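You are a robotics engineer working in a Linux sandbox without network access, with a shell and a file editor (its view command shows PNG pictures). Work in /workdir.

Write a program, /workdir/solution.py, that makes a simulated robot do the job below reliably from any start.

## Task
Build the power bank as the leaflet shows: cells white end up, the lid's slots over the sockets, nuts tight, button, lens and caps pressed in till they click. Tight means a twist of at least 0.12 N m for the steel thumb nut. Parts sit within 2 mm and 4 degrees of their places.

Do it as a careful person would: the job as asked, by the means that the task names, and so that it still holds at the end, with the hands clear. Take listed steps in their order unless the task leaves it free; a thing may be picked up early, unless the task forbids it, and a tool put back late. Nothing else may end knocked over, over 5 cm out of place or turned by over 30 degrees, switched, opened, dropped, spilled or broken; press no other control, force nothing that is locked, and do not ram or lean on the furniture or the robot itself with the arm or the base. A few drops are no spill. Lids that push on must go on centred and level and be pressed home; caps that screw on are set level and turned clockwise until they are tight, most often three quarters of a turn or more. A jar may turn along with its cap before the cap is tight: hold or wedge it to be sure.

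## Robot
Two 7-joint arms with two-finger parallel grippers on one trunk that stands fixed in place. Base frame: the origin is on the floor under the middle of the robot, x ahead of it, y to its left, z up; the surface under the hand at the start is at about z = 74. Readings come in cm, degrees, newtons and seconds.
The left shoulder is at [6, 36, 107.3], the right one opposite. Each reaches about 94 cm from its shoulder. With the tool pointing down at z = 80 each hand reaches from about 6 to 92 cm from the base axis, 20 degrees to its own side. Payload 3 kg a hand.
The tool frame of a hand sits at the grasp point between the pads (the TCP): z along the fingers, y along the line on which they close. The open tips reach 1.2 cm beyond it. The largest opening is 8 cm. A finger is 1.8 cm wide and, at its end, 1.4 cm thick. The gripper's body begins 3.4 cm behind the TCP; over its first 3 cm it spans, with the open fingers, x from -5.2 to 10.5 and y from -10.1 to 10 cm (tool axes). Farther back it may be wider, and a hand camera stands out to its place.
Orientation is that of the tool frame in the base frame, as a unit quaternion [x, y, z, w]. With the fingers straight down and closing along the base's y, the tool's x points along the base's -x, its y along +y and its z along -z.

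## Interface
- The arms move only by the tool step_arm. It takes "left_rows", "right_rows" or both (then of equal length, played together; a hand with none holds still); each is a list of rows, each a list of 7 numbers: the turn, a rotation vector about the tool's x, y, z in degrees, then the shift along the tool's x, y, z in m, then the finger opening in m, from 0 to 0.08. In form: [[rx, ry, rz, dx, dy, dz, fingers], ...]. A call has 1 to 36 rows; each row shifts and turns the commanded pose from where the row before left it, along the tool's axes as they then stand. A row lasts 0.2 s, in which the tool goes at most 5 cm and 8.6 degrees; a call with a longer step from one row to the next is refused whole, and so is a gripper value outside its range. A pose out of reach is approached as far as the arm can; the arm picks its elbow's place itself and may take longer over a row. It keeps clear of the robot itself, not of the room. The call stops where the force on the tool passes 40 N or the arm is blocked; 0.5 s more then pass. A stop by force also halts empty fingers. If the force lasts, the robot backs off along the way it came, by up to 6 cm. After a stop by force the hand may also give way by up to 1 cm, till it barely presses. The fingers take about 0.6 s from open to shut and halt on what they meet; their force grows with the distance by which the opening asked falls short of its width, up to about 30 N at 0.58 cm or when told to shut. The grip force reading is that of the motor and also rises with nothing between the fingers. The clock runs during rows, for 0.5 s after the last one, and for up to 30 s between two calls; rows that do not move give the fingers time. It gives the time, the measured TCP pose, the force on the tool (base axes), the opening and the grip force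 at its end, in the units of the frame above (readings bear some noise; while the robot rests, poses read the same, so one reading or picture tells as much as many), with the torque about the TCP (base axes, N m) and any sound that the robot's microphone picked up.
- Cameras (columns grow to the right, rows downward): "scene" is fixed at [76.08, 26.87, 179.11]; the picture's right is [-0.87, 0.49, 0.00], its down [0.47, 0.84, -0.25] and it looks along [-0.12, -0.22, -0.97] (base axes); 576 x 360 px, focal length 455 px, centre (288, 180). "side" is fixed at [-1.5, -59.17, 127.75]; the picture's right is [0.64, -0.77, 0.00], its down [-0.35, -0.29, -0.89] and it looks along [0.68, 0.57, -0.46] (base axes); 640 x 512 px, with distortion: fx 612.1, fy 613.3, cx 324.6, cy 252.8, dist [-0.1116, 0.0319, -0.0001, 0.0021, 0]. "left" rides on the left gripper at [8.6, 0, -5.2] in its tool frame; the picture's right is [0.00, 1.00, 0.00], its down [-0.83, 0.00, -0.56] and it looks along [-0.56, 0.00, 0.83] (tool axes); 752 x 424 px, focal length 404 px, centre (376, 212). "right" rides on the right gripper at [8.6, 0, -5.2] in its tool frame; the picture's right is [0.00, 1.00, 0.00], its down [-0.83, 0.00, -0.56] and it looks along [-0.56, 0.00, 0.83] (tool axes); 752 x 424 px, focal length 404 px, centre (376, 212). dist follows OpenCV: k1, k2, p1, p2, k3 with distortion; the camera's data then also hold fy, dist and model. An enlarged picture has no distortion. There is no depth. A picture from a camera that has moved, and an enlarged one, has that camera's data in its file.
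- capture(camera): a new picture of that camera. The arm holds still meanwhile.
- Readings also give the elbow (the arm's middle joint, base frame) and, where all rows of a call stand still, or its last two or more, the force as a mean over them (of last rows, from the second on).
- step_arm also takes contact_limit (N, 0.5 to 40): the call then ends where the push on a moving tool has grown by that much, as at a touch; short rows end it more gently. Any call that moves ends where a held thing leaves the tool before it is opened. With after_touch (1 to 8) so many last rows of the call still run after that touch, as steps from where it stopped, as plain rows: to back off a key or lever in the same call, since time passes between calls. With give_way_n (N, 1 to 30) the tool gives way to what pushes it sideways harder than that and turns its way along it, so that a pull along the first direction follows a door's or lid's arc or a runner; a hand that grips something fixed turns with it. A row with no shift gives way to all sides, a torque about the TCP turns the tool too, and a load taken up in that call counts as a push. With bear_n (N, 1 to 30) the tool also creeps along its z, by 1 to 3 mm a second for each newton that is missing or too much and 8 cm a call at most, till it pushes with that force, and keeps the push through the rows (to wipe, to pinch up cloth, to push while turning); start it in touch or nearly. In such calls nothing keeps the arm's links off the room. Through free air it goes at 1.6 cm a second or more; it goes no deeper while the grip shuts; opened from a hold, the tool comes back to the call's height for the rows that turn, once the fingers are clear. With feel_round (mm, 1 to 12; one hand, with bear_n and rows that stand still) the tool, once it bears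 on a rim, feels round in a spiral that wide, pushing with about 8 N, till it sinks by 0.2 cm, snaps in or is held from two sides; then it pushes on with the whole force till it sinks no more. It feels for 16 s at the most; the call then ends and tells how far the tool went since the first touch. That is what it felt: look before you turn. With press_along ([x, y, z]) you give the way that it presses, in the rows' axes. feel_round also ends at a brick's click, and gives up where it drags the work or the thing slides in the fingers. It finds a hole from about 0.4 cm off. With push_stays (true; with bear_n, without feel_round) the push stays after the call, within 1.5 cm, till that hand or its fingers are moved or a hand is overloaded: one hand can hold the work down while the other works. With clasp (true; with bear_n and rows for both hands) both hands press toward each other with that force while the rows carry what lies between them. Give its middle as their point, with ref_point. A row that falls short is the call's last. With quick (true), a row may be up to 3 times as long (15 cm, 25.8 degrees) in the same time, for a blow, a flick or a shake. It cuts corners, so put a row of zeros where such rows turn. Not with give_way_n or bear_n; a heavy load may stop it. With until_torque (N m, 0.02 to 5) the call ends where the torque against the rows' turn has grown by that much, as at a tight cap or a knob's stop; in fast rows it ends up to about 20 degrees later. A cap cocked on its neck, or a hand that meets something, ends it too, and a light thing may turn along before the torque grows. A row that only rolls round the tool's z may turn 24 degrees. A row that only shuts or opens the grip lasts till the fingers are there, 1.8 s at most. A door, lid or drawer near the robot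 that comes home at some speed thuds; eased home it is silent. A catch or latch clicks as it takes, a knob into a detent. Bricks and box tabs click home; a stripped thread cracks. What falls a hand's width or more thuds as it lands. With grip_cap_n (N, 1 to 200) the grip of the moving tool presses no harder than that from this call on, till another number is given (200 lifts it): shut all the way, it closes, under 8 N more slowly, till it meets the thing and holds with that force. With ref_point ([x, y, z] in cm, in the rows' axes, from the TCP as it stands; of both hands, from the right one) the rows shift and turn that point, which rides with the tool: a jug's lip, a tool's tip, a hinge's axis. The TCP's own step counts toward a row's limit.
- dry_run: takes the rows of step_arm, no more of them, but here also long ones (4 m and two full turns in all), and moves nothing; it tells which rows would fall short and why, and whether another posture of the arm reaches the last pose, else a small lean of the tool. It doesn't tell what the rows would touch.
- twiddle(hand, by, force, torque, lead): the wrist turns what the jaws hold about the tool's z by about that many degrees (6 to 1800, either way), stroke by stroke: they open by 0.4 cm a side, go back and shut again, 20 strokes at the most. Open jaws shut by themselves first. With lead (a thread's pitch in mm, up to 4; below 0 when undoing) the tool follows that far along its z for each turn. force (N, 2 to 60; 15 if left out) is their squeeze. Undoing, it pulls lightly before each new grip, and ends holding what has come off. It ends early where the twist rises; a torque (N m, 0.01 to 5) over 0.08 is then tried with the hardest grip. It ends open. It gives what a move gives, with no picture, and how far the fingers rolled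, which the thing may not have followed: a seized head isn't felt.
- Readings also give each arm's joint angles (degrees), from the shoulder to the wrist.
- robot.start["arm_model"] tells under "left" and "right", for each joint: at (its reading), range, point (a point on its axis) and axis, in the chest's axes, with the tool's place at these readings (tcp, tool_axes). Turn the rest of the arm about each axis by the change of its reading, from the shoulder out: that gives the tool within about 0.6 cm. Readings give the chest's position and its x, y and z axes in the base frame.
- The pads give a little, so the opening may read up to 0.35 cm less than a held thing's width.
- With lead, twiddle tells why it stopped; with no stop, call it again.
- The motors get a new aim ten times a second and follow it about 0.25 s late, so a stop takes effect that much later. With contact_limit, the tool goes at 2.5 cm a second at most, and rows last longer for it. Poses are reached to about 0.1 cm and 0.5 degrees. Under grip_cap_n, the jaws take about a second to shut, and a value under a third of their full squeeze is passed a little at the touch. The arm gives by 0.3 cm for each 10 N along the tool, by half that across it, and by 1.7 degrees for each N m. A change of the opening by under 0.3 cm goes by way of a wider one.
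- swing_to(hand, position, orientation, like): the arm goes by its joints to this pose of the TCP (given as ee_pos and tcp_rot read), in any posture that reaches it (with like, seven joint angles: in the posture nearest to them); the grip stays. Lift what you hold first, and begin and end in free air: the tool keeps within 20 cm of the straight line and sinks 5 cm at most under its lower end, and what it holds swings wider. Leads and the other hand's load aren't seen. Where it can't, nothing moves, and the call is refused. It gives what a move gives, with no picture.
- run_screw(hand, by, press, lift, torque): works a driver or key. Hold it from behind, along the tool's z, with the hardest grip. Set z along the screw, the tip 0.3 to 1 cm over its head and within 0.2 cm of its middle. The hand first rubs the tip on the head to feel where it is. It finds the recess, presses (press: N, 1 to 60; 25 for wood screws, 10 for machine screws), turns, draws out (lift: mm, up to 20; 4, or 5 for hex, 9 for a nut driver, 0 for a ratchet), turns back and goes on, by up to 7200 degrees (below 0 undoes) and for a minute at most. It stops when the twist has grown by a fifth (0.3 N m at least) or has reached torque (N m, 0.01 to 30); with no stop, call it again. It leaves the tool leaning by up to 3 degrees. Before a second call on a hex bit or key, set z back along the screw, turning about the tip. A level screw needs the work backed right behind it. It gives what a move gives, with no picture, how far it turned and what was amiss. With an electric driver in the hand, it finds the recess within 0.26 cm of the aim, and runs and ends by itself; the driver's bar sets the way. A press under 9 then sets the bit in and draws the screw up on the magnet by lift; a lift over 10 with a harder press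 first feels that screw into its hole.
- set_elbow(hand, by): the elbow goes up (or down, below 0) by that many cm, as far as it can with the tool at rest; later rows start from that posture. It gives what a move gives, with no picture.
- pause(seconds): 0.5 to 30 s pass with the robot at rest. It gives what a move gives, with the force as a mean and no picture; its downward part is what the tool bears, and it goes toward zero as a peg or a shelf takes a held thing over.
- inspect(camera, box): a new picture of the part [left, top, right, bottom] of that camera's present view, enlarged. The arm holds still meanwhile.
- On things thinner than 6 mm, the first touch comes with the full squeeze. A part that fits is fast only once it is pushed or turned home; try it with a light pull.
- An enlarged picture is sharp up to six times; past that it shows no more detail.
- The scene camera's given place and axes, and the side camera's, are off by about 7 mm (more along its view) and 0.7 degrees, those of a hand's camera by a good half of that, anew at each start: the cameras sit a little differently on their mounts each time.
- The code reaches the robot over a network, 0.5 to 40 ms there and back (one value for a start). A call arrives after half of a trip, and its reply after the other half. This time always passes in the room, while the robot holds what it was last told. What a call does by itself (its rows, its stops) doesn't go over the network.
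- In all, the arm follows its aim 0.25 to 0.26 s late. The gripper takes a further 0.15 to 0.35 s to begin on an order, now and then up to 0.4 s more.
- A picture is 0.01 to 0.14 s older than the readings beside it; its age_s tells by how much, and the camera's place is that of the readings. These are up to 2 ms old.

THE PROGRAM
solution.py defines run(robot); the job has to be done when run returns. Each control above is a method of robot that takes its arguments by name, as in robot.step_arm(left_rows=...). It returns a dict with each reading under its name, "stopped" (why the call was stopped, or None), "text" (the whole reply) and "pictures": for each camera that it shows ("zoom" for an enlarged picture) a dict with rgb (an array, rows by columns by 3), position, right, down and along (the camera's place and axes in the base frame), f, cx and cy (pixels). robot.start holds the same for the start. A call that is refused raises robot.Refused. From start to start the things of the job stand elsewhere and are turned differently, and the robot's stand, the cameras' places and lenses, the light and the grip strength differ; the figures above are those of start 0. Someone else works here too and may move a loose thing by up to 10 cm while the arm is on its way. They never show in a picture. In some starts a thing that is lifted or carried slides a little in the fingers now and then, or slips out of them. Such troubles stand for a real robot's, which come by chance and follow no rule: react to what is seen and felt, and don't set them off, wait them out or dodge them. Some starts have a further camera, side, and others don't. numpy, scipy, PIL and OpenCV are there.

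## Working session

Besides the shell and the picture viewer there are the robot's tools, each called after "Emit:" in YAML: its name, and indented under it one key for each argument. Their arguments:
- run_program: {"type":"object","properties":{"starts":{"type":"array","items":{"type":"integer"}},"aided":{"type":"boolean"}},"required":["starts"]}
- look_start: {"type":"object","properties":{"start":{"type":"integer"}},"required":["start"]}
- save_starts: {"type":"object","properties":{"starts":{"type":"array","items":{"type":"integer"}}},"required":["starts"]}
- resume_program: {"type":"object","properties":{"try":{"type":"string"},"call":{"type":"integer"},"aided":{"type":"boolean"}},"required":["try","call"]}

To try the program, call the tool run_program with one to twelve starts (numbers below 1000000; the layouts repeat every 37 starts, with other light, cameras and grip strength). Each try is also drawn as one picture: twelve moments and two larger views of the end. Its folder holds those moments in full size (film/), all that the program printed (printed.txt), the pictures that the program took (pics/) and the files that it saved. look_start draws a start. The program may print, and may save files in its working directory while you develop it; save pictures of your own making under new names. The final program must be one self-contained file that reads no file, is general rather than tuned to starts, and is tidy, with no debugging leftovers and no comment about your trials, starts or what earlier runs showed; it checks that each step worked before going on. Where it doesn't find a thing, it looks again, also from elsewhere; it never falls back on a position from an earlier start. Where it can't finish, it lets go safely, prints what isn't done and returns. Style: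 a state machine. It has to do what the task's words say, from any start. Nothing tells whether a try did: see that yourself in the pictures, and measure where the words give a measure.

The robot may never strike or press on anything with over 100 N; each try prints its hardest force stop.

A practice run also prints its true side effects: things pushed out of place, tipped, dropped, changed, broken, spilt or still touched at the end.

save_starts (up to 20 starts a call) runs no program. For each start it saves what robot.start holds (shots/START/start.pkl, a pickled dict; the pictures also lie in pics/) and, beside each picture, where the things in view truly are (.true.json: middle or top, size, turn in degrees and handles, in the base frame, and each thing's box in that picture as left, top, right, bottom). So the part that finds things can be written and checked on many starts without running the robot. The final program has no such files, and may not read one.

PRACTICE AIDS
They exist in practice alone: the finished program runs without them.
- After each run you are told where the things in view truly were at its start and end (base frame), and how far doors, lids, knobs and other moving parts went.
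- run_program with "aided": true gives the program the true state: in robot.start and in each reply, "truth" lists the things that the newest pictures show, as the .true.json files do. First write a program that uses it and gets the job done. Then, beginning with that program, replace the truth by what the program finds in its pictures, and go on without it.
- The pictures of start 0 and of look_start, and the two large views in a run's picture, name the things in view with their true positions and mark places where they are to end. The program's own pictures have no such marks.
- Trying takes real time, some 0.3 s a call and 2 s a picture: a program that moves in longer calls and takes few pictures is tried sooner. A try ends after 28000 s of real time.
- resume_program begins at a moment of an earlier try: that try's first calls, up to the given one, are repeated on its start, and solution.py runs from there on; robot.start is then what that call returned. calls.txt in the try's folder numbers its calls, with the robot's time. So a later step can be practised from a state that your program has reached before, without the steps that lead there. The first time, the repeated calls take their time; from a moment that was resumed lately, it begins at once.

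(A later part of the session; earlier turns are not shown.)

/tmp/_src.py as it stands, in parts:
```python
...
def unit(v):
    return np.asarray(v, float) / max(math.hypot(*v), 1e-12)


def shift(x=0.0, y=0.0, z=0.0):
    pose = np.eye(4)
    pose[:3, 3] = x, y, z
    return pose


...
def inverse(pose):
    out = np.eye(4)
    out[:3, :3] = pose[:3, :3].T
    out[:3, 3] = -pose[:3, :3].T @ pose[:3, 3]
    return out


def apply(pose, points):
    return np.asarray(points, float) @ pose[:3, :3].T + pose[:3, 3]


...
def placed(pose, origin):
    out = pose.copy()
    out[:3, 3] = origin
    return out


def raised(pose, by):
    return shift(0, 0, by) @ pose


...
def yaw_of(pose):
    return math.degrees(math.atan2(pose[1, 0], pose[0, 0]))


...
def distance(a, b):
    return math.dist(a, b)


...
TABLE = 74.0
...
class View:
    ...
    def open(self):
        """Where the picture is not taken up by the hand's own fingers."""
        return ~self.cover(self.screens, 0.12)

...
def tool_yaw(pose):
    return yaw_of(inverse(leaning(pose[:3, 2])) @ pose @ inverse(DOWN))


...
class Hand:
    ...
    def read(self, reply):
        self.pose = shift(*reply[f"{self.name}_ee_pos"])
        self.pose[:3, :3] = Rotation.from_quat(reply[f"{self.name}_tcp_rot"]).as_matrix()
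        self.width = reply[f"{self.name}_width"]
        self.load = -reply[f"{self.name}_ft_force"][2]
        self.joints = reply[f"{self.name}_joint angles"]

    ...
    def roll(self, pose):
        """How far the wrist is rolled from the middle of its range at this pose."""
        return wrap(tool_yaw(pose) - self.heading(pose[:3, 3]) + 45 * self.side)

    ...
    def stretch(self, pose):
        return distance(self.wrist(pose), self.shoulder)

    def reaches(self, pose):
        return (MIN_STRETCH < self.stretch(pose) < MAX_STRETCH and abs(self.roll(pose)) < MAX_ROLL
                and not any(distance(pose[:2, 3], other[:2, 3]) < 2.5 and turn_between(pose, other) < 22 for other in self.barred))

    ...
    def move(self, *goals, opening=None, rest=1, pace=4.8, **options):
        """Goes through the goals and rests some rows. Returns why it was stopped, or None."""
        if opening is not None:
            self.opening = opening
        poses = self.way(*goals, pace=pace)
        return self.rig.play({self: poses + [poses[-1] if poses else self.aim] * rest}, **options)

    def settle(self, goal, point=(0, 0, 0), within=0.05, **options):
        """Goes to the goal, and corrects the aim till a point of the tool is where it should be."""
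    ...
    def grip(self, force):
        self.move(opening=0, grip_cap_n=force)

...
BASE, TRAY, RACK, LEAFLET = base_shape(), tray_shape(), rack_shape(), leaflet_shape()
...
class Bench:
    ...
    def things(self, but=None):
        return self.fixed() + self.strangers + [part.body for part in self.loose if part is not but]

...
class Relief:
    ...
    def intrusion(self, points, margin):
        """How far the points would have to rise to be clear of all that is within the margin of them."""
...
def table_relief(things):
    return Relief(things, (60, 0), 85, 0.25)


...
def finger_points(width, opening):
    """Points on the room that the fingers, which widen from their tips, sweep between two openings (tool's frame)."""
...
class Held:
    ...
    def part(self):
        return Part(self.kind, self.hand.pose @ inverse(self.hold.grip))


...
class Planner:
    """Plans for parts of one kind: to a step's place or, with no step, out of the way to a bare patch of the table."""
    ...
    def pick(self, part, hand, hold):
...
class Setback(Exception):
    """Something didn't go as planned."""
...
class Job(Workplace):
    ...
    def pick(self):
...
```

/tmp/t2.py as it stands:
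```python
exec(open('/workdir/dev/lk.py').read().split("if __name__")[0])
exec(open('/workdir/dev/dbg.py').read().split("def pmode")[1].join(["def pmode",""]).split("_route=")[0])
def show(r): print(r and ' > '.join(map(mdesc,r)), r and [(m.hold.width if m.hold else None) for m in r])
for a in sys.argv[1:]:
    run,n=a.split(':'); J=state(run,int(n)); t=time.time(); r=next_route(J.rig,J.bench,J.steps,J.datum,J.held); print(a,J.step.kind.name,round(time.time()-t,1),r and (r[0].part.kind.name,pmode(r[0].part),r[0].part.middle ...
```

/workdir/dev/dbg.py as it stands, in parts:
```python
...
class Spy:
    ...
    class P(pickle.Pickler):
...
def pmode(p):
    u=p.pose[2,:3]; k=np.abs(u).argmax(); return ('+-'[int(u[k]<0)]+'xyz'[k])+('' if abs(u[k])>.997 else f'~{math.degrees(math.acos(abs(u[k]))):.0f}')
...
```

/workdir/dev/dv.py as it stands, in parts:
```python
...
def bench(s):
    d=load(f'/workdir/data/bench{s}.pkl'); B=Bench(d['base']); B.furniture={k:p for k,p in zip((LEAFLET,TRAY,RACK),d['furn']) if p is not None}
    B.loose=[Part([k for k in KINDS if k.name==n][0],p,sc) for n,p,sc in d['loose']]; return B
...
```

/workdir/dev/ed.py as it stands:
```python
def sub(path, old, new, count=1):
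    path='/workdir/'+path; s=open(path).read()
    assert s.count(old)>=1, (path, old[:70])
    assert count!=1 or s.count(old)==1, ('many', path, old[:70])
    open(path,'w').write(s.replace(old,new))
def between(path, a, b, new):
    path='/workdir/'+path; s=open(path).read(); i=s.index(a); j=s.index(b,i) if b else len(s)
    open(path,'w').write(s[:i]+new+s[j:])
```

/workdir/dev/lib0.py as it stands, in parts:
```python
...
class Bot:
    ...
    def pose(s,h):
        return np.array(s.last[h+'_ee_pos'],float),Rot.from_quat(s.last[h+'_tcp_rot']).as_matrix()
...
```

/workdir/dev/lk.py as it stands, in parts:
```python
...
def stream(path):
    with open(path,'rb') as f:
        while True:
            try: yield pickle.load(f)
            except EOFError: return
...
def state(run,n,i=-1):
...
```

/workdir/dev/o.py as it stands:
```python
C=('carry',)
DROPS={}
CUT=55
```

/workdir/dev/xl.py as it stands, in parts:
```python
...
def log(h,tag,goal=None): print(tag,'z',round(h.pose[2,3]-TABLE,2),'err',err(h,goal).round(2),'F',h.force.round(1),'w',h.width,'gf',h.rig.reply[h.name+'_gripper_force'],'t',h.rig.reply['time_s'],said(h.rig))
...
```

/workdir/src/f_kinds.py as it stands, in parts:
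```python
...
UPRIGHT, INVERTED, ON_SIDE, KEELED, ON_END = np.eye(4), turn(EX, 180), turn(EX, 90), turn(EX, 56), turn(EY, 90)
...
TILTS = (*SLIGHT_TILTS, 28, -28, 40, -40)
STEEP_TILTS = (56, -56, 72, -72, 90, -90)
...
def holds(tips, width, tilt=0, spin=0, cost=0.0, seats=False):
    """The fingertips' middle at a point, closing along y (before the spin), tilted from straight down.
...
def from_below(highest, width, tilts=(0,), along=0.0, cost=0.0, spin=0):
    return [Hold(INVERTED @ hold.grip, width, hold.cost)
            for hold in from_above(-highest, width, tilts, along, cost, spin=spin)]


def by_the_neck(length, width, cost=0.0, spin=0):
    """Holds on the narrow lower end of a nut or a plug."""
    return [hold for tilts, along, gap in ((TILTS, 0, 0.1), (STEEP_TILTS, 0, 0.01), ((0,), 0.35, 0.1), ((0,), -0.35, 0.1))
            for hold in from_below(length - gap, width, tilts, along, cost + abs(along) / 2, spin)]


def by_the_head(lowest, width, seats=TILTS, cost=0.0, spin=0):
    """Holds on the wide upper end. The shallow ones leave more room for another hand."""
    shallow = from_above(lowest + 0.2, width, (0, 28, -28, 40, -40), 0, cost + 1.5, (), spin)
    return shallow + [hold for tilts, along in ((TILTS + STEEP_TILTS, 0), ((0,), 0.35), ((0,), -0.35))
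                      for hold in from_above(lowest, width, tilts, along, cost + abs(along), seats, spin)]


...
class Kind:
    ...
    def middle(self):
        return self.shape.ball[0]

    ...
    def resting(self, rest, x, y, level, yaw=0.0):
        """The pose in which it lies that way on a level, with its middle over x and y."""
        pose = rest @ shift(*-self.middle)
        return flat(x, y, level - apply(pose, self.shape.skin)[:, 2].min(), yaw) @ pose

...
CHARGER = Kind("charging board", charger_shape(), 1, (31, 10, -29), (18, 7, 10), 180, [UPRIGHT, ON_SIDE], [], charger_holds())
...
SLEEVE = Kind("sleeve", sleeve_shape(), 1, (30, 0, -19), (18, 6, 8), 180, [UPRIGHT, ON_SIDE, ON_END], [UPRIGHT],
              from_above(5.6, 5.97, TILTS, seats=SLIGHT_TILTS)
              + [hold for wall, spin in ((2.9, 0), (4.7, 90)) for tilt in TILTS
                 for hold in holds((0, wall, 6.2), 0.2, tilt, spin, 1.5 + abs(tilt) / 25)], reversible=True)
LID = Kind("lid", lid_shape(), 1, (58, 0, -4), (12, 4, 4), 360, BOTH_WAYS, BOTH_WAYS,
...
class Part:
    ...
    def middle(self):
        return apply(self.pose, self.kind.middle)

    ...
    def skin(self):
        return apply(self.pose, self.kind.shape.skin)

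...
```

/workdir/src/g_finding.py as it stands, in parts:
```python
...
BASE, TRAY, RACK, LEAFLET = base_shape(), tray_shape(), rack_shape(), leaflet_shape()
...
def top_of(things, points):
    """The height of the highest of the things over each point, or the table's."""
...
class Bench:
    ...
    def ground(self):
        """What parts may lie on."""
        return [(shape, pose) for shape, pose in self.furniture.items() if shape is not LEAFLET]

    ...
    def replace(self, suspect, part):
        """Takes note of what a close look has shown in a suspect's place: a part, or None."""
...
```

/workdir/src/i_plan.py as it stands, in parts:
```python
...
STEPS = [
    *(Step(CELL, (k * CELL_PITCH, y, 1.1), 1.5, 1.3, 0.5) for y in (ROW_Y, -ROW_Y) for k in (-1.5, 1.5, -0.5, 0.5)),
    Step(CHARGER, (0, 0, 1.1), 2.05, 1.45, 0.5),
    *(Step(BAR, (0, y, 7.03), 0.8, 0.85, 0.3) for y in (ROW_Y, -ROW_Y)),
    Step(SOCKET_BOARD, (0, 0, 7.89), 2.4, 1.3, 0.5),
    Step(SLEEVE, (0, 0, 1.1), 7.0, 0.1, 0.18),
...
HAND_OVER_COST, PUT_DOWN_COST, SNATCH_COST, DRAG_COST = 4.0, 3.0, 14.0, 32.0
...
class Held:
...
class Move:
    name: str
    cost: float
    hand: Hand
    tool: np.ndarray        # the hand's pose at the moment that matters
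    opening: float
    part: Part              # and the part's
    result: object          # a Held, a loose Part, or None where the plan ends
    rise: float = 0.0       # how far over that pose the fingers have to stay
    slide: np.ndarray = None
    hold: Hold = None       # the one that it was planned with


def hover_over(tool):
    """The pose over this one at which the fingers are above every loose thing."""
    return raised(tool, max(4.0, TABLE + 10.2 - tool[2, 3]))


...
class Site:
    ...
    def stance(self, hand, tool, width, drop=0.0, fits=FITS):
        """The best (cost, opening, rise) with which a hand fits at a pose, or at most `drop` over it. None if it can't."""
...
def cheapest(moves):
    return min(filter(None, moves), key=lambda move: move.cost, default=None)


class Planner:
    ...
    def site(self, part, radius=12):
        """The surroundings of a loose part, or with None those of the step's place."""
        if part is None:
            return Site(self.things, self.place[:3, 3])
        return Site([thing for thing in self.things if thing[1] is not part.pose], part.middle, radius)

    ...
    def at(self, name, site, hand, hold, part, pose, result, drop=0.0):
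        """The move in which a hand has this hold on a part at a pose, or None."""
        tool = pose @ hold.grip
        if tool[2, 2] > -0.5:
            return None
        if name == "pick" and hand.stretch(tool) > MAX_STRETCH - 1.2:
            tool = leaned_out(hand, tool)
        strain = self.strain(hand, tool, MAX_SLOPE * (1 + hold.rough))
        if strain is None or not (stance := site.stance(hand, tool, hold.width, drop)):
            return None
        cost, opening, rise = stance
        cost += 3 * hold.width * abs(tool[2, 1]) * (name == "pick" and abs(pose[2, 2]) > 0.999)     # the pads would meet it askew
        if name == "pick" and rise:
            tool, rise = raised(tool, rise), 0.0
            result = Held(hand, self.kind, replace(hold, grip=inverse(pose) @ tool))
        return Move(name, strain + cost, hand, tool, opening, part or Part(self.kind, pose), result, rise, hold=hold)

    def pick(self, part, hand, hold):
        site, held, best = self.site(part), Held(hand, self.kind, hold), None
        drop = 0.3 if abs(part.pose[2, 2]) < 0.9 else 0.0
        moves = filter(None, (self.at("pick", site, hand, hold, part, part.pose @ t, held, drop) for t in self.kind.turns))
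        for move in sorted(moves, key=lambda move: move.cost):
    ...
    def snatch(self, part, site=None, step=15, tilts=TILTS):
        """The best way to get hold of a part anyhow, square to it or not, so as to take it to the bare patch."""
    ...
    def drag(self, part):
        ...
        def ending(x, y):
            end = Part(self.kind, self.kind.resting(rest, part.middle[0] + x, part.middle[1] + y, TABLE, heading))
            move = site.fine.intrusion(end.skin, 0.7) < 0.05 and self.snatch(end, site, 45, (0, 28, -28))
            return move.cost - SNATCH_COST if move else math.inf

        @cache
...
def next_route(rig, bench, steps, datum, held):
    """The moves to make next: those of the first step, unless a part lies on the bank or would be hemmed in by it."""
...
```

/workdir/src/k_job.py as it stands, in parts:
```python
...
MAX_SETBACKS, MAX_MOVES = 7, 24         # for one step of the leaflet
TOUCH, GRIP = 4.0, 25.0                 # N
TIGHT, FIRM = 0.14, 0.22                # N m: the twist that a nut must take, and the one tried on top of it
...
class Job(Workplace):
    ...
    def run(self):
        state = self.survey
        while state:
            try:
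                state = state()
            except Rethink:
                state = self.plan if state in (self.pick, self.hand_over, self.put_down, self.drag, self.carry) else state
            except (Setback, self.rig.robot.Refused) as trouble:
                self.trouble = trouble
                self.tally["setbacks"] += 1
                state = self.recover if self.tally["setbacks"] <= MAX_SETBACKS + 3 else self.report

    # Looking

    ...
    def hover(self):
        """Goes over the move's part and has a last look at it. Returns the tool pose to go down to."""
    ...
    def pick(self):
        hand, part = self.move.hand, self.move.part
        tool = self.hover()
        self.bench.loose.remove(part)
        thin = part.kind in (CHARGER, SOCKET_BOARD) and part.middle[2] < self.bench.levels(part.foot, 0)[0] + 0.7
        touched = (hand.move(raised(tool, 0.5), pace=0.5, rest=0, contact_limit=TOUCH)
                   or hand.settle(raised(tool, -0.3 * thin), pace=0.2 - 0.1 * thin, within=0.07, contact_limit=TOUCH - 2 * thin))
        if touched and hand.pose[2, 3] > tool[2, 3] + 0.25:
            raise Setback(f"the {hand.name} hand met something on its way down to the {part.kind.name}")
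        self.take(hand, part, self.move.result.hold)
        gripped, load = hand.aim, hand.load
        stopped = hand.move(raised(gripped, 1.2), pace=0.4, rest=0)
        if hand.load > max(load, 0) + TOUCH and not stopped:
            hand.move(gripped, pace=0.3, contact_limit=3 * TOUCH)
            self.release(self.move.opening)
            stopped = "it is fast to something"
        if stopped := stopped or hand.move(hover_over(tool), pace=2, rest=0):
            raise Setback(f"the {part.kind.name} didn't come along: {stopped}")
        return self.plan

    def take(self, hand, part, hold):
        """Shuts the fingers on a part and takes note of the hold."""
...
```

```bash
cd /workdir; export OMP_NUM_THREADS=1; grep -n -A6 "def nut_shape" src/c_models.py; grep -n -A16 "def finger_solids" src/*.py; cat > /tmp/picks2.py <<'E'
exec(open('/workdir/dev/lk.py').read().split("if __name__")[0])
import glob
for f in sorted(glob.glob('/workdir/runs/0[45]*/log.txt')):
    run=f.split('/')[-2]
    if run<'044': continue
    L=open(f).read().split('\n')
    for i,l in enumerate(L):
        m=re.match(r"  route \('([a-z ]+)', '(\S+)', array\(\[(.*?)\]\)\) pick(.)t(\d+)y\S+?o(\S+?)\^\S+?c(\d+\.\d)",l)
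        if m and m[1] in('nut','cap','button','lens') and float(m[7])<13:
            out='?';w=None
            for j,k in enumerate(L[i+1:i+40]):
                if 'grip_cap' in k:
                    n=int(k.split()[0][1:]); w=float(re.search(r' w(\S+)',k)[1]); p=np.array(list(map(float,re.search(r'[LR]1 (\S+)',k)[1].split(','))))+[0,0,74]
                if k.startswith('!!'): out='MISS'; break
                if k.startswith('  route'): out='ok'; break
            if w is None or (out=='ok' and m[2][1]=='z' and '~' not in m[2]): continue
            ns=[x[0] for x in stream(f'/workdir/runs/{run}/states.pkl') if x[0]>=n][0]
            try: J=state(run,ns)
            except Exception as e: print(run,e); continue
            mv=J.move; tool=placed(mv.tool,p); P=mv.part.pose
            pts=apply(inverse(P)@tool,finger_points(0.,0.)); c=apply(inverse(tool),mv.part.middle)
            nxt=[re.search(r"route \('%s', '(\S+)', array\(\[(.*?)\]"%m[1],k) for k in L[i+j:i+j+200] if k.startswith('  route')][:1]
            d=''
            if out=='MISS' and nxt and nxt[0]: q=np.array(list(map(float,nxt[0][2].split(',')))); d=f'then {nxt[0][1]} moved in tool {(tool[:3,:3].T@(q-mv.part.middle)).round(1)}'
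            print(run[:3],run[-3:],n,m[1],m[2],out,w,f'hold w{mv.hold.width} axis in tool',(tool[:3,:3].T@P[:3,2]).round(2),'middle',c.round(2),f'fingers z {pts[pts[:,2].argsort()][[0,-1],2].round(2)}',d)
E
python /tmp/picks2.py 2>&1 | cut -c1-220
```

```text
121:def nut_shape():
122-    shape = Shape(0.07).barrel(0, 0, 0, 0.3, 0.56, rims=(1, 0)).barrel(0, 0, 0.3, 0.427, 0.82, 0.913, rims=(1, 0))
123-    shape.barrel(0, 0, 0.427, 1.173, 0.913, rims=(0, 0)).barrel(0, 0, 1.173, 1.3, 0.913, 0.82, rims=(0, 1))
124-    return shape.circle(0, 0, 1.3, 0.286).circle(0, 0, 0, 0.286)
125-
126-
127-def plug_shape(stem, head, top, crown):
src/c_models.py:65:def finger_solids(opening):
src/c_models.py-66-    shape = Shape()
src/c_models.py-67-    for s in (-1, 1):
src/c_models.py-68-        shape.block(0, s * (opening / 2 + 0.68), -0.6, 1.1, 1.76, 1.54)
src/c_models.py-69-        shape.block(0, s * (opening / 2 + 1.2), -3.4, -0.5, 2.1, 2.6)
src/c_models.py-70-    return shape
src/c_models.py-71-
src/c_models.py-72-
src/c_models.py-73-def cell_shape():
src/c_models.py-74-    shape = Shape(0.12).barrel(0, 0, 0, 0.1, 0.77, 0.908, rims=(1, 0)).barrel(0, 0, 0.1, 6.4, 0.908, rims=(0, 0))
src/c_models.py-75-    return shape.barrel(0, 0, 6.4, 6.5, 0.908, 0.758, rims=(0, 1)).circle(0, 0, 6.5, 0.397)
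src/c_models.py-76-
src/c_models.py-77-
src/c_models.py-78-def charger_shape():
src/c_models.py-79-    shape = Shape(0.15).box(0, 0, 0, 6.0, 5.78, 0.15)
src/c_models.py-80-    for s in (-1, 1):
src/c_models.py-81-        shape.box(s * 1.3, s * 0.23, 2.6, 3.8, 1.2, 0.3).box(-s * 0.9, s * 0.14, 2.72, 3.72, 1.0, 0.12)
044 302 928 lens +y~34 ok 1.46 hold w1.6 axis in tool [-0.12  0.   -0.99] middle [0.01 0.04 1.31] fingers z [0.76 5.58] 
044 302 1032 lens +y ok 0.9 hold w1.0 axis in tool [-1. -0. -0.] middle [-1.06 -0.04  0.81] fingers z [-1.39  0.77] 
044 304 608 nut +z MISS 1.7 hold w1.8 axis in tool [ 0.  0. -1.] middle [-0.02 -0.05  0.71] fingers z [0.16 4.78] then +z moved in tool [-1.9  5.7  0. ]
049 305 715 cap +z MISS 0.0 hold w0.97 axis in tool [ 0. -0. -1.] middle [ 0.01 -0.04  1.16] fingers z [0.65 5.27] then +y moved in tool [ 0.1 -7.3  0.2]
049 305 797 cap +y ok 1.11 hold w1.22 axis in tool [-1. -0.  0.] middle [-0.99 -0.02  0.84] fingers z [-1.39  0.78] 
049 308 870 cap +z MISS 0.0 hold w0.97 axis in tool [-0.  0. -1.] middle [-0.03  0.02  1.2 ] fingers z [0.68 5.3 ] then +y moved in tool [ 0.3 -6.7  0.2]
049 308 931 cap +y MISS 0.01 hold w1.22 axis in tool [-1.    0.04  0.  ] middle [-0.95  0.04  0.83] fingers z [-1.45  0.91] then +y moved in tool [-1.4 -0.7  0. ]
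049 308 993 cap +y ok 1.11 hold w1.22 axis in tool [-1.   -0.02  0.  ] middle [-1.01 -0.05  0.8 ] fingers z [-1.46  0.8 ] 
049 308 1103 cap +y ok 1.11 hold w1.22 axis in tool [-1.    0.04  0.  ] middle [-1.01  0.06  0.82] fingers z [-1.51  0.84] 
049 309 693 button -z MISS 0.02 hold w0.69 axis in tool [0.17 0.01 0.98] middle [-0.3  -0.    1.47] fingers z [-4.31  0.64] then -z moved in tool [ 4.3  5.1 -0.8]
049 309 799 lens +y~34 ok 1.48 hold w1.6 axis in tool [-0.64 -0.   -0.77] middle [0.77 0.01 1.2 ] fingers z [0.68 5.48] 
049 309 864 cap +y ok 1.13 hold w1.22 axis in tool [-1.    0.03  0.  ] middle [-1.03  0.09  0.81] fingers z [-1.52  0.81] 
050 316 773 nut +z~39 ok 1.71 hold w1.8 axis in tool [ 0.64 -0.01 -0.77] middle [-0.8  -0.01  1.11] fingers z [0.53 5.35] 
050 316 820 nut +y ok 1.02 hold w1.12 axis in tool [-1.  0. -0.] middle [-1.2   0.04  0.76] fingers z [-1.63  0.53] 
051 319 662 nut +y MISS 0.02 hold w1.12 axis in tool [-1.  0. -0.] middle [-1.17 -0.05  0.73] fingers z [-1.6   0.57] then +y moved in tool [-3.6  0.8  0. ]
051 319 719 nut +y MISS 0.01 hold w1.12 axis in tool [-0.95  0.    0.31] middle [-1.21 -0.08  1.01] fingers z [-2.9   0.38] then +y moved in tool [-1.3  0.7  0.4]
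051 319 778 nut +y ok 0.99 hold w1.12 axis in tool [-0.95 -0.    0.31] middle [-1.29  0.02  1.09] fingers z [-3.    0.29] 
051 320 891 cap +y ok 1.09 hold w1.22 axis in tool [-1.   -0.01  0.  ] middle [-0.98 -0.08  0.9 ] fingers z [-1.41  0.8 ] 
051 320 938 cap +z MISS 0.02 hold w0.97 axis in tool [-0. -0. -1.] middle [-0.06  0.01  1.29] fingers z [0.77 5.39] then +y moved in tool [4.8 4.7 0.2]
051 320 996 cap +y MISS 0.0 hold w1.22 axis in tool [-1.   -0.02  0.  ] middle [-0.91 -0.01  0.85] fingers z [-1.35  0.89] then +y moved in tool [-0.9 -0.3 -0. ]
051 320 1060 cap +y MISS 0.01 hold w1.22 axis in tool [-1. -0. -0.] middle [-0.88  0.04  0.83] fingers z [-1.28  0.9 ] then +y moved in tool [-7.5 -2.8 -0. ]
051 320 1122 cap +y ok 1.53 hold w1.58 axis in tool [ 1.   -0.03 -0.  ] middle [-0.88  0.06  0.87] fingers z [0.42 2.71] 
051 323 628 button -z MISS 0.03 hold w0.69 axis in tool [-0. -0.  1.] middle [-0.36 -0.07  1.38] fingers z [-4.13  0.49] then -z moved in tool [-6.3  4.4  0. ]
051 326 819 button +y MISS 0.0 hold w0.69 axis in tool [-1.  0. -0.] middle [-0.98 -0.04  0.71] fingers z [-1.39  0.78] then +y moved in tool [-3.3  1.7  0. ]
051 326 880 button +y MISS 0.0 hold w0.69 axis in tool [-1. -0. -0.] middle [-0.92 -0.06  0.7 ] fingers z [-1.33  0.83] then +y moved in tool [30.4 30.9 -0. ]
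051 326 943 button +y ok 0.58 hold w0.69 axis in tool [-0.95  0.01  0.31] middle [-1.03 -0.    1.2 ] fingers z [-2.8   0.53] 
```

```bash
cd /workdir; export OMP_NUM_THREADS=1; cat > /tmp/e1.py <<'E'
exec(open('/workdir/dev/ed.py').read())
K,F,P,J='src/f_kinds.py','src/g_finding.py','src/i_plan.py','src/k_job.py'
between(K,"def by_the_neck(","def by_the_head(",'''def by_the_neck(length, width, cost=0.0, spin=0):
    """Holds on the narrow lower end of a nut or a plug. From the side, a pad's edge may catch the head instead."""
    return [hold for tilts, along, risk in ((TILTS, 0, 0), (STEEP_TILTS, 0, 8), ((0,), 0.35, 0.2), ((0,), -0.35, 0.2))
            for hold in from_below(length - 0.1 - 0.005 * risk, width, tilts, along, cost + risk, spin)]


''')
sub(K,"holds((0, wall, 6.2), 0.2, tilt, spin,","holds((0.018 * tilt, wall, 6.2), 0.2, tilt, spin,")
sub(P,"""    slide: np.ndarray = None
""","""    slide: np.ndarray = None    # the level stretch that the hand makes at the end of its way down
""")
sub(P,"""        if name == "pick" and rise:
            tool, rise = raised(tool, rise), 0.0
            result = Held(hand, self.kind, replace(hold, grip=inverse(pose) @ tool))
        return Move(name, strain + cost, hand, tool, opening, part or Part(self.kind, pose), result, rise, hold=hold)
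""","""        if name == "pick" and rise:
            tool, rise = raised(tool, rise), 0.0
            result = Held(hand, self.kind, replace(hold, grip=inverse(pose) @ tool))
        into_tube = name == "pick" and self.kind is SLEEVE and hold.width < 1 and abs(pose[2, 2]) < 0.9
        slide = 2.8 * unit((part.middle - tool[:3, 3]) @ pose[:3, 2] * pose[:3, 2] * [1, 1, 0]) * into_tube
        if into_tube and not (hand.reaches(mouth := shift(*-slide) @ tool) and site.stance(hand, mouth, opening - 0.44)):
            return None
        return Move(name, strain + cost, hand, tool, opening, part or Part(self.kind, pose), result, rise, slide, hold)
""")
sub(J,"""        touched = (hand.move(raised(tool, 0.5), pace=0.5, rest=0, contact_limit=TOUCH)
                   or hand.settle(raised(tool, -0.3 * thin), pace=0.2 - 0.1 * thin, within=0.07, contact_limit=TOUCH - 2 * thin))
        if touched and hand.pose[2, 3] > tool[2, 3] + 0.25:
            raise Setback(f"the {hand.name} hand met something on its way down to the {part.kind.name}")
""","""        way_in = [shift(*-slide) @ pose for pose in (hover_over(tool), tool)] if slide.any() else [raised(tool, 0.5)]
        touched = (hand.move(*way_in, pace=0.5, rest=0, contact_limit=TOUCH)
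                   or hand.settle(raised(tool, -0.3 * thin), pace=0.2 - 0.1 * thin, within=0.07, contact_limit=TOUCH - 2 * thin))
        try:
            if touched and (hand.pose[2, 3] > tool[2, 3] + 0.25 or distance(hand.pose[:2, 3], tool[:2, 3]) > 0.6):
                raise Setback(f"the {hand.name} hand met something on its way down to the {part.kind.name}")
            self.take(hand, part, self.move.result.hold)
        except Setback:
            self.move.hold.cost += 1.5
            hand.move(shift(*-slide) @ hand.aim, pace=0.5, rest=0)
            raise
""")
sub(J,"""        self.take(hand, part, self.move.result.hold)
        gripped, load""","""        gripped, load""")
sub(J,"""        hand, part = self.move.hand, self.move.part
        tool = self.hover()
""","""        hand, part, slide = self.move.hand, self.move.part, self.move.slide
        tool = self.hover()
""")
E
python /tmp/e1.py; grep -n "def take" -A24 src/k_job.py | sed -n 1,60p | grep -n "" | tail -28 >/dev/null; sed -n '/def pick/,/def measure/p' src/k_job.py
```

```text
    def pick(self):
        hand, part, slide = self.move.hand, self.move.part, self.move.slide
        tool = self.hover()
        self.bench.loose.remove(part)
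        thin = part.kind in (CHARGER, SOCKET_BOARD) and part.middle[2] < self.bench.levels(part.foot, 0)[0] + 0.7
        way_in = [shift(*-slide) @ pose for pose in (hover_over(tool), tool)] if slide.any() else [raised(tool, 0.5)]
        touched = (hand.move(*way_in, pace=0.5, rest=0, contact_limit=TOUCH)
                   or hand.settle(raised(tool, -0.3 * thin), pace=0.2 - 0.1 * thin, within=0.07, contact_limit=TOUCH - 2 * thin))
        try:
            if touched and (hand.pose[2, 3] > tool[2, 3] + 0.25 or distance(hand.pose[:2, 3], tool[:2, 3]) > 0.6):
                raise Setback(f"the {hand.name} hand met something on its way down to the {part.kind.name}")
            self.take(hand, part, self.move.result.hold)
        except Setback:
            self.move.hold.cost += 1.5
            hand.move(shift(*-slide) @ hand.aim, pace=0.5, rest=0)
            raise
        gripped, load = hand.aim, hand.load
        stopped = hand.move(raised(gripped, 1.2), pace=0.4, rest=0)
        if hand.load > max(load, 0) + TOUCH and not stopped:
            hand.move(gripped, pace=0.3, contact_limit=3 * TOUCH)
            self.release(self.move.opening)
            stopped = "it is fast to something"
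        if stopped := stopped or hand.move(hover_over(tool), pace=2, rest=0):
            raise Setback(f"the {part.kind.name} didn't come along: {stopped}")
        return self.plan

    def take(self, hand, part, hold):
        """Shuts the fingers on a part and takes note of the hold."""
        opening = hand.opening
        hand.grip(GRIP)
        for _ in range(2 * part.kind.small * (not hold.rough)):
            if hand.width > hold.width + 0.25:      # the fingers have caught the head along with the neck
                hand.move(opening=opening, rest=3)
                hand.move(shift(*-0.12 * part.pose[:3, 2]) @ hand.aim, rest=2)
                hand.grip(GRIP)
        if not (0.2 if hold.rough else hold.width - 0.35) < hand.width < 1.05 * hold.width + 0.2:
            hand.move(opening=opening, rest=3)
            self.move.hold.cost += 1.5
            raise Setback(f"the {hand.name} hand didn't get hold of the {part.kind.name}")
        grip = inverse(part.pose) @ hand.pose
        meant = min((t @ hold.grip for t in part.kind.turns), key=lambda meant: turn_between(meant, grip))
        off = untwist(inverse(meant) @ grip)
        width = round(hand.width + 0.1, 1) if hold.rough else hold.width
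        self.held = Held(hand, part.kind, replace(hold, grip=meant @ twist(off * [1, 0, 1, 0, 1, 0]), width=width))
        self.rig.drops, self.tally["measures"], self.last_hold = 0, 0, self.move.hold

    def measure(self):
```

```bash
cd /workdir; export OMP_NUM_THREADS=1; cat > /tmp/e1.py <<'E'
exec(open('/workdir/dev/ed.py').read())
K,F,P,J='src/f_kinds.py','src/g_finding.py','src/i_plan.py','src/k_job.py'
sub(J,"""        except Setback:
            self.move.hold.cost += 1.5
""","""        except Setback:
""")
between(J,"        opening = hand.opening\n        hand.grip(GRIP)","        if not (0.2 if hold.rough","""        opening = hand.opening
        for _ in range(2 * part.kind.small):
            hand.grip(GRIP if self.held else GENTLE_GRIP)       # a hard pinch on an edge would flick a loose part away
            if hold.rough or hand.width < hold.width + 0.25:
                break
            hand.move(opening=opening, rest=3)                  # the fingers have caught the head along with the neck
            hand.move(shift(*-0.12 * part.pose[:3, 2]) @ hand.aim, rest=2)
        hand.grip(GRIP)
""")
sub(J,"""            hand.move(opening=opening, rest=3)
            self.move.hold.cost += 1.5
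""","""            hand.move(opening=opening, rest=3)
""")
sub(J,"TOUCH, GRIP = 4.0, 25.0                 # N","TOUCH, GENTLE_GRIP, GRIP = 4.0, 4.0, 25.0   # N")
sub(J,"""                self.trouble = trouble
                self.tally["setbacks"] += 1
""","""                self.trouble = trouble
                self.tally["setbacks"] += 1
                if state in (self.pick, self.hand_over):
                    self.move.hold.cost += 1.5      # so that another hold is tried
""")
E
python /tmp/e1.py; dev/mk dev/dbg.py dev/o.py;  python /tmp/t2.py 051_start321:585 051_start319:655 051_start319:712 051_start320:988 051_start326:811 049_start309:742 044_start302:1024
```

```text
2843 solution.pyTraceback (most recent call last):
  File "/tmp/t2.py", line 5, in <module>
    run,n=a.split(':'); J=state(run,int(n)); t=time.time(); r=next_route(J.rig,J.bench,J.steps,J.datum,J.held); print(a,J.step.kind.name,round(time.time()-t,1),r and (r[0].part.kind.name,pmode(r[0].part),r[0].part.middle.round(1)),end=' '); show(r)
                                                              ~~~~~~~~~~^^^^^^^^^^^^^^^^^^^^^^^^^^^^^^^^^^^^^^
  File "/tmp/_src.py", line 1952, in next_route
    return next(filter(None, rescues), None) or route_for([part for part in bench.loose if part.kind is steps[0].kind])
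                                                ~~~~~~~~~^^^^^^^^^^^^^^^^^^^^^^^^^^^^^^^^^^^^^^^^^^^^^^^^^^^^^^^^^^^^^^
  File "/tmp/_src.py", line 1930, in route_for
    best = planner(parts[0].kind).route(parts)
  File "/tmp/_src.py", line 1902, in route
    offer(start, 0.0, [])
    ~~~~~^^^^^^^^^^^^^^^^
  File "/tmp/_src.py", line 1898, in offer
    for bound, key, work_out in self.options(node):
                                ~~~~~~~~~~~~^^^^^^
  File "/tmp/_src.py", line 1879, in options
    yield hold.cost + self.outlook(Held(hand, self.kind, hold)), (hand, hold), partial(self.pick, node, hand, hold)
                      ~~~~~~~~~~~~^^^^^^^^^^^^^^^^^^^^^^^^^^^^^
  File "/tmp/_src.py", line 1863, in outlook
    move = isinstance(node, Held) and self.seat(node.hand, node.hold)
                                      ~~~~~~~~~^^^^^^^^^^^^^^^^^^^^^^
  File "/tmp/_src.py", line 1722, in seat
    return cheapest(self.at("carry", self.site(None), hand, hold, None, pose, None, drop) for pose in poses)
  File "/tmp/_src.py", line 1658, in cheapest
    return min(filter(None, moves), key=lambda move: move.cost, default=None)
  File "/tmp/_src.py", line 1722, in <genexpr>
    return cheapest(self.at("carry", self.site(None), hand, hold, None, pose, None, drop) for pose in poses)
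                    ~~~~~~~^^^^^^^^^^^^^^^^^^^^^^^^^^^^^^^^^^^^^^^^^^^^^^^^^^^^^^^^^^^^^^
  File "/tmp/_src.py", line 1697, in at
    slide = 2.8 * unit((part.middle - tool[:3, 3]) @ pose[:3, 2] * pose[:3, 2] * [1, 1, 0]) * into_tube
                        ^^^^^^^^^^^
AttributeError: 'NoneType' object has no attribute 'middle'
```

```bash
cd /workdir; export OMP_NUM_THREADS=1; cat > /tmp/e1.py <<'E'
exec(open('/workdir/dev/ed.py').read())
K,F,P,J='src/f_kinds.py','src/g_finding.py','src/i_plan.py','src/k_job.py'
between(P,"        into_tube = name","        return Move(name, strain + cost, hand, tool, opening, part or","""        slide = np.zeros(3)
        if name == "pick" and self.kind is SLEEVE and hold.width < 1 and abs(pose[2, 2]) < 0.9:     # a finger goes into the lying tube
            slide = 2.8 * unit((part.middle - tool[:3, 3]) @ pose[:3, 2] * pose[:3, 2] * [1, 1, 0])
            if not (hand.reaches(mouth := shift(*-slide) @ tool) and site.stance(hand, mouth, hold.width)):
                return None
""")
E
python /tmp/e1.py; dev/mk dev/dbg.py dev/o.py;  python /tmp/t2.py 051_start321:585 051_start319:655 051_start319:712 051_start320:988 051_start326:811 049_start309:742 044_start302:1024
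```

```text
2844 solution.py
051_start321:585 sleeve 2.7 None None None
051_start319:655 nut 2.3 ('nut', '+y', array([54.6, -9.6, 74.9])) pickRt0y-60o3.20^0.00c3.0 > hand_overLt45y-60o2.32^0.00c6.5 > hand_overRt90y0o3.00^0.00c4.6 > carryRt0y60o3.20^0.00c0.0 [1.8, 1.12, 1.8, 1.8]
051_start319:712 nut 2.8 ('nut', '+y', array([52.1, -7. , 74.9])) pickRt0y-146o3.20^0.00c3.0 > hand_overLt45y-60o2.32^0.00c6.5 > hand_overRt90y0o3.00^0.00c4.6 > carryRt0y60o3.20^0.00c0.0 [1.8, 1.12, 1.8, 1.8]
051_start320:988 cap 1.8 ('cap', '+y', array([47.3,  0.8, 74.4])) pickLt0y-110o2.98^0.00c2.8 > put_downLt34y-90o2.98^0.00c6.2 > pickRt49y90o2.98^0.00c3.2 > put_downRt7y75o2.98^0.00c3.3 > pickRt0y165o2.37^0.00c0.4 > carryRt0y89o1.41^0.00c2.1 [1.58, 1.58, 1.58, 1.58, 0.97, 0.97]
051_start326:811 button 1.7 ('button', '+y', array([52.7, -6.1, 74.6])) pickLt0y-92o2.20^0.00c2.5 > hand_overRt45y120o1.89^0.00c6.9 > hand_overLt90y0o2.50^0.00c4.3 > carryLt0y-75o2.70^0.00c0.0 [1.3, 0.69, 1.3, 1.3]
049_start309:742 button 0.9 ('button', '-z', array([ 84. , -37.5,  74.7])) pickRt0y45o2.09^0.00c1.0 > hand_overLt90y0o2.50^0.00c4.3 > carryLt0y-75o2.70^0.00c0.3 [0.69, 1.3, 1.3]
044_start302:1024 lens 2.8 ('lens', '+y', array([50.3, -3.9, 74.8])) pickRt0y-4o3.00^0.00c2.2 > hand_overLt45y-60o2.20^0.00c6.5 > hand_overRt90y0o2.80^0.00c4.3 > carryRt0y74o3.00^0.00c0.3 [1.6, 1.0, 1.6, 1.6]
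```

```bash
cd /workdir; export OMP_NUM_THREADS=1; cat > /tmp/t7.py <<'E'
exec(open('/workdir/dev/lk.py').read().split("if __name__")[0])
J=state('051_start321',585); part=[p for p in J.bench.loose if p.kind is SLEEVE][0]
P=Planner(J.rig,J.bench.things(),SLEEVE,J.step,J.place); site=P.site(part)
for hand in J.rig.hands:
  for hold in SLEEVE.holds:
    for t in SLEEVE.turns:
        tool=part.pose@t@hold.grip
        if tool[2,2]<-.5 and abs(tool[2,1])<.3:
            slide = 2.8 * unit((part.middle - tool[:3, 3]) @ part.pose[:3, 2] * part.pose[:3, 2] * [1, 1, 0]); m=shift(*-slide)@tool
            print(hand.name,hold.width,tool[:3,3].round(1),round(tool_yaw(tool)),round(hand.roll(tool)),round(hand.stretch(tool)),hand.reaches(tool),site.stance(hand,tool,hold.width,.3),'mouth',hand.reaches(m),site.stance(hand,m,hold.width))
print(J.bench.furniture[RACK][:3,3])
E
python /tmp/t7.py
```

```text
left 0.2 [71.6 16.9 77. ] 7 68 78 False (0.0, 1.5999999999999999, 0.0) mouth False (0.0, 1.5999999999999999, 0.0)
left 0.2 [66.3  6.8 77. ] -173 -102 51 True None mouth True None
left 0.2 [71.6 16.9 77. ] -173 -112 78 False None mouth False None
left 0.2 [66.3  6.8 77. ] 7 78 51 True None mouth True None
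left 0.2 [72.8  7.6 77. ] -173 -105 81 False None mouth False None
left 0.2 [65.2 16.1 77. ] 7 70 47 True None mouth True None
left 0.2 [72.8  7.6 77. ] 7 75 81 False (np.float64(2.0147004068254404), 1.5999999999999999, np.float64(0.20588016273017615)) mouth False None
left 0.2 [65.2 16.1 77. ] -173 -110 47 True (0.0, 1.5999999999999999, 0.0) mouth True None
right 0.2 [71.6 16.9 77. ] 7 -77 92 False (0.0, 1.5999999999999999, 0.0) mouth False (0.0, 1.5999999999999999, 0.0)
right 0.2 [66.3  6.8 77. ] -173 106 58 True None mouth True None
right 0.2 [71.6 16.9 77. ] -173 103 92 False None mouth False None
right 0.2 [66.3  6.8 77. ] 7 -74 58 True None mouth True None
right 0.2 [72.8  7.6 77. ] -173 109 89 False None mouth False None
right 0.2 [65.2 16.1 77. ] 7 -80 63 True None mouth True None
right 0.2 [72.8  7.6 77. ] 7 -71 89 False (np.float64(2.0147004068254404), 1.5999999999999999, np.float64(0.20588016273017615)) mouth False None
right 0.2 [65.2 16.1 77. ] -173 100 63 True (0.0, 1.5999999999999999, 0.0) mouth True None
[51.821 11.04  74.004]
```

```bash
cd /workdir; export OMP_NUM_THREADS=1; cat > /tmp/e1.py <<'E'
exec(open('/workdir/dev/ed.py').read())
K,F,P,J='src/f_kinds.py','src/g_finding.py','src/i_plan.py','src/k_job.py'
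sub(K,"""(4.7, 90)) for tilt in TILTS
                 for hold in holds((0.018 * tilt, wall, 6.2), 0.2,""","""(4.7, 90)) for tilt in (*TILTS, 51, -51)
                 for hold in holds((0.018 * tilt, wall, 6.2 + 0.007 * abs(tilt)), 0.2,""")
sub(P,"slide = 2.8 * unit","slide = 2.4 * unit")
E
python /tmp/e1.py; dev/mk dev/dbg.py dev/o.py;  python /tmp/t2.py 051_start321:585; cat > dev/tdrop.py <<'E'
exec(open('/workdir/dev/lk.py').read().split("if __name__")[0])
exec(open('/workdir/dev/dbg.py').read().split("def pmode")[1].join(["def pmode",""]).split("_route=")[0])
import glob,io
# tdrop.py stepindex n : random landings of the step's part between its home and the bank
idx,N=int(sys.argv[1]),int(sys.argv[2]); rng=np.random.default_rng(int(sys.argv[3]) if len(sys.argv)>3 else 0)
runs=[f.split('/')[-2] for f in sorted(glob.glob('/workdir/runs/05[01]*/log.txt'))]; res=Counter()
for k in range(N):
    run=runs[k%len(runs)]
    m=re.search(r'== #(\d+) \S+ \S+ plan [a-z ]+\(%d\)'%idx,open(f'/workdir/runs/{run}/log.txt').read())
    if not m: continue
    J=state(run,int(m[1])); kind=STEPS[idx].kind
    if J.held or J.step is not STEPS[idx]: continue
    part=[p for p in J.bench.loose if p.kind is kind][0]; J.bench.loose.remove(part)
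    rel=table_relief(J.bench.things())
    rests=[r for r in kind.rests if not(kind in(CHARGER,SLEEVE) and r is UPRIGHT)]
    for _ in range(300):
        t=rng.uniform(0,1.05); xy=part.middle[:2]*(1-t)+J.datum[:2,3]*t+rng.normal(0,3.5,2)
        lv=top_of([x for x in J.bench.ground() if x[0] is TRAY],np.r_[xy,0][None])[0]
        new=Part(kind,kind.resting(rests[rng.integers(len(rests))],*xy,lv,rng.uniform(0,360)),1,sure=True)
        if rel.intrusion(new.skin,0)<.06 and (lv==TABLE or top_of(J.bench.ground(),new.skin[::9]).min()>TABLE+1): break
    else: continue
    J.bench.loose.append(new)
    for p in J.bench.loose: p.doomed=False
    t=time.time(); r=next_route(J.rig,J.bench,J.steps,J.datum,None)
    key=r and '>'.join(m.name[:4] for m in r)+('' if r[0].part.kind is kind else ' other'); res[key]+=1
    if not r or time.time()-t>15: print(run,pmode(new),apply(inverse(J.datum),new.middle).round(0),new.middle.round(0),round(yaw_of(new.pose)),key,f'{time.time()-t:.0f}s',flush=True)
print(kind.name,dict(res))
E
(timeout 500 python dev/tdrop.py 12 48 > /tmp/a.txt 2>&1 &  (timeout 250 python dev/tdrop.py 8 32;  timeout 120 python dev/tdrop.py 11 32;  timeout 120 python dev/tdrop.py 13 32) > /tmp/b.txt 2>&1; wait); cat /tmp/a.txt /tmp/b.txt
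```

```text
2844 solution.py
051_start321:585 sleeve 0.7 ('sleeve', '+y', array([69. , 11.8, 77. ])) pickRt39y-173o1.60^0.00c5.3 > put_downRt51y75o1.60^0.00c4.7 > pickRt0y165o7.37^0.00c0.4 > carryRt0y90o6.87^0.00c0.8 [0.2, 0.2, 5.97, 5.97]
051_start323 +y [-14.   7.   3.] [76.  9. 77.] -57 None 1s
050_start316 +y [-20.   4.   3.] [78. 10. 77.] -82 None 1s
051_start320 +y [-10.  10.   3.] [84. -0. 77.] -134 None 1s
051_start322 +y [-13.   5.   3.] [74.  8. 77.] -105 None 1s
051_start325 +y [-10.  10.   3.] [79. 15. 77.] -135 None 0s
sleeve {'pick>put_>pick>carr': 40, 'pick>put_': 3, None: 5}
charging board {'pick>hand>hand>carr': 6, 'pick>hand>carr': 19, 'pick>hand>put_>pick>carr': 1, 'pick>put_': 6}
socket board {'pick>put_>pick>hand>carr': 7, 'pick>hand>carr': 11, 'pick>carr': 14}
lid {'pick>put_>pick>hand>carr': 7, 'pick>carr': 11, 'pick>hand>carr': 7, 'pick>hand>hand>carr': 5}
```

```bash
cd /workdir; export OMP_NUM_THREADS=1; cat > /tmp/e1.py <<'E'
exec(open('/workdir/dev/ed.py').read())
K,F,P,J='src/f_kinds.py','src/g_finding.py','src/i_plan.py','src/k_job.py'
sub(P,"""            move = site.fine.intrusion(end.skin, 0.7) < 0.05 and self.snatch(end, site, 45, (0, 28, -28))
            return move.cost - SNATCH_COST if move else math.inf
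""","""            if site.fine.intrusion(end.skin, 0.7) > 0.05:
                return math.inf
            move = self.snatch(end, site, 45, (0, 28, -28)) if self.kind is not SLEEVE else cheapest(
                self.at("pick", site, hand, hold, end, end.pose @ t, None)
                for hand, hold, t in itertools.product(self.rig.hands, SLEEVE.holds, SLEEVE.turns))
            return move.cost if move else math.inf
""")
E
python /tmp/e1.py; dev/mk dev/dbg.py dev/o.py; timeout 500 python dev/tdrop.py 12 48; python - <<'E'
import glob,re
tot=0
for f in sorted(glob.glob('/workdir/runs/0[45]*/log.txt')):
    L=open(f).read().split('\n'); st='';last=None;ev=[]
    for l in L:
        if l.startswith('=='): st=l.split()[4:]
        if 'grip_cap' in l: last=l.split()[:2]
        if 'left the tool' in l and l.startswith('   #'): ev.append(f"{st[0]} {st[-1]} +{int(l.split()[1][:-1])-int(last[1][:-1])}s @{l.split()[4]}")
    if ev: print(f.split('/')[-2][:3],f.split('/')[-2][-3:],*ev,sep=' | ')
E
grep -l "" runs/0[45]*/log.txt | wc -l
```

```text
2848 solution.py
051_start325 +y [-10.  10.   3.] [79. 15. 77.] -135 None 0s
sleeve {'pick>put_>pick>carr': 40, 'pick>put_': 3, 'drag': 4, None: 1}
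040 | 250 | carry board(8) +4s @77.08,-17.54,18.98
040 | 254 | measure cell(1) +10s @54.57,-2.83,18.48 | carry board(8) +4s @73.00,-14.54,18.42
040 | 256 | carry lid(13) +5s @72.96,-23.32,13.70
040 | 257 | carry cell(7) +6s @72.96,0.69,19.12
043 | 261 | carry cell(0) +6s @70.87,-6.87,16.12 | let_go cell(0) +246s @52.23,-1.83,10.58
043 | 293 | carry cell(0) +4s @63.72,4.82,18.20
044 | 302 | carry cell(3) +5s @50.90,20.34,23.23 | carry lens(17) +27s @62.28,1.24,16.22
044 | 304 | pick sleeve(12) +0s @79.97,-4.18,6.95 | pick nut(15) +4s @58.43,-6.75,10.24
049 | 296 | carry cell(1) +6s @67.26,2.07,18.18
049 | 307 | carry bar(10) +3s @85.59,-33.13,13.37 | enter nut(14) +30s @69.04,3.82,12.63 | measure nut(14) +67s @55.99,-0.89,17.30
049 | 308 | carry cell(2) +3s @55.22,0.29,10.98 | put_down cap(19) +7s @51.70,-4.31,4.27
049 | 309 | pick cell(6) +3s @78.53,3.49,10.51 | carry sleeve(12) +3s @50.07,-2.61,11.87
050 | 311 | put_down cell(0) +8s @51.95,-4.22,5.42 | put_down cell(7) +76s @39.92,-12.90,11.47 | carry sleeve(12) +5s @50.07,-8.19,24.00 | carry cap(19) +5s @63.37,-7.41,14.57
050 | 313 | put_down bar(9) +3s @52.89,11.06,10.18
050 | 318 | put_down lens(17) +7s @53.40,-8.48,10.59
051 | 321 | measure cell(5) +11s @52.07,-1.97,17.95 | carry sleeve(12) +4s @72.88,6.10,18.96
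051 | 326 | carry cell(1) +5s @69.77,2.58,18.18 | carry button(16) +11s @54.28,0.04,19.27
45
```

```bash
cd /workdir; cat > dev/o.py <<'E'
C=('carry',)
CUT=75
DROPS={s:[(i,C,t) for i,t in v] for s,v in {
327:[(8,.45),(12,.5),(14,.6)],328:[(11,.5),(13,.5),(18,.5)],329:[(8,.6),(9,.65),(17,.8)],330:[(12,.35),(5,.7),(16,.5)],
331:[(11,.65),(13,.65),(15,.85)],332:[(8,.3),(10,.4),(12,.6)],333:[(2,.5),(11,.3),(13,.3),(19,.85)],334:[(7,.8),(8,.7),(12,.45)]}.items()}
E
dev/mk dev/dbg.py dev/o.py; mkdir -p backup/c2330; cp src/* backup/c2330
```

```text
2850 solution.py
```

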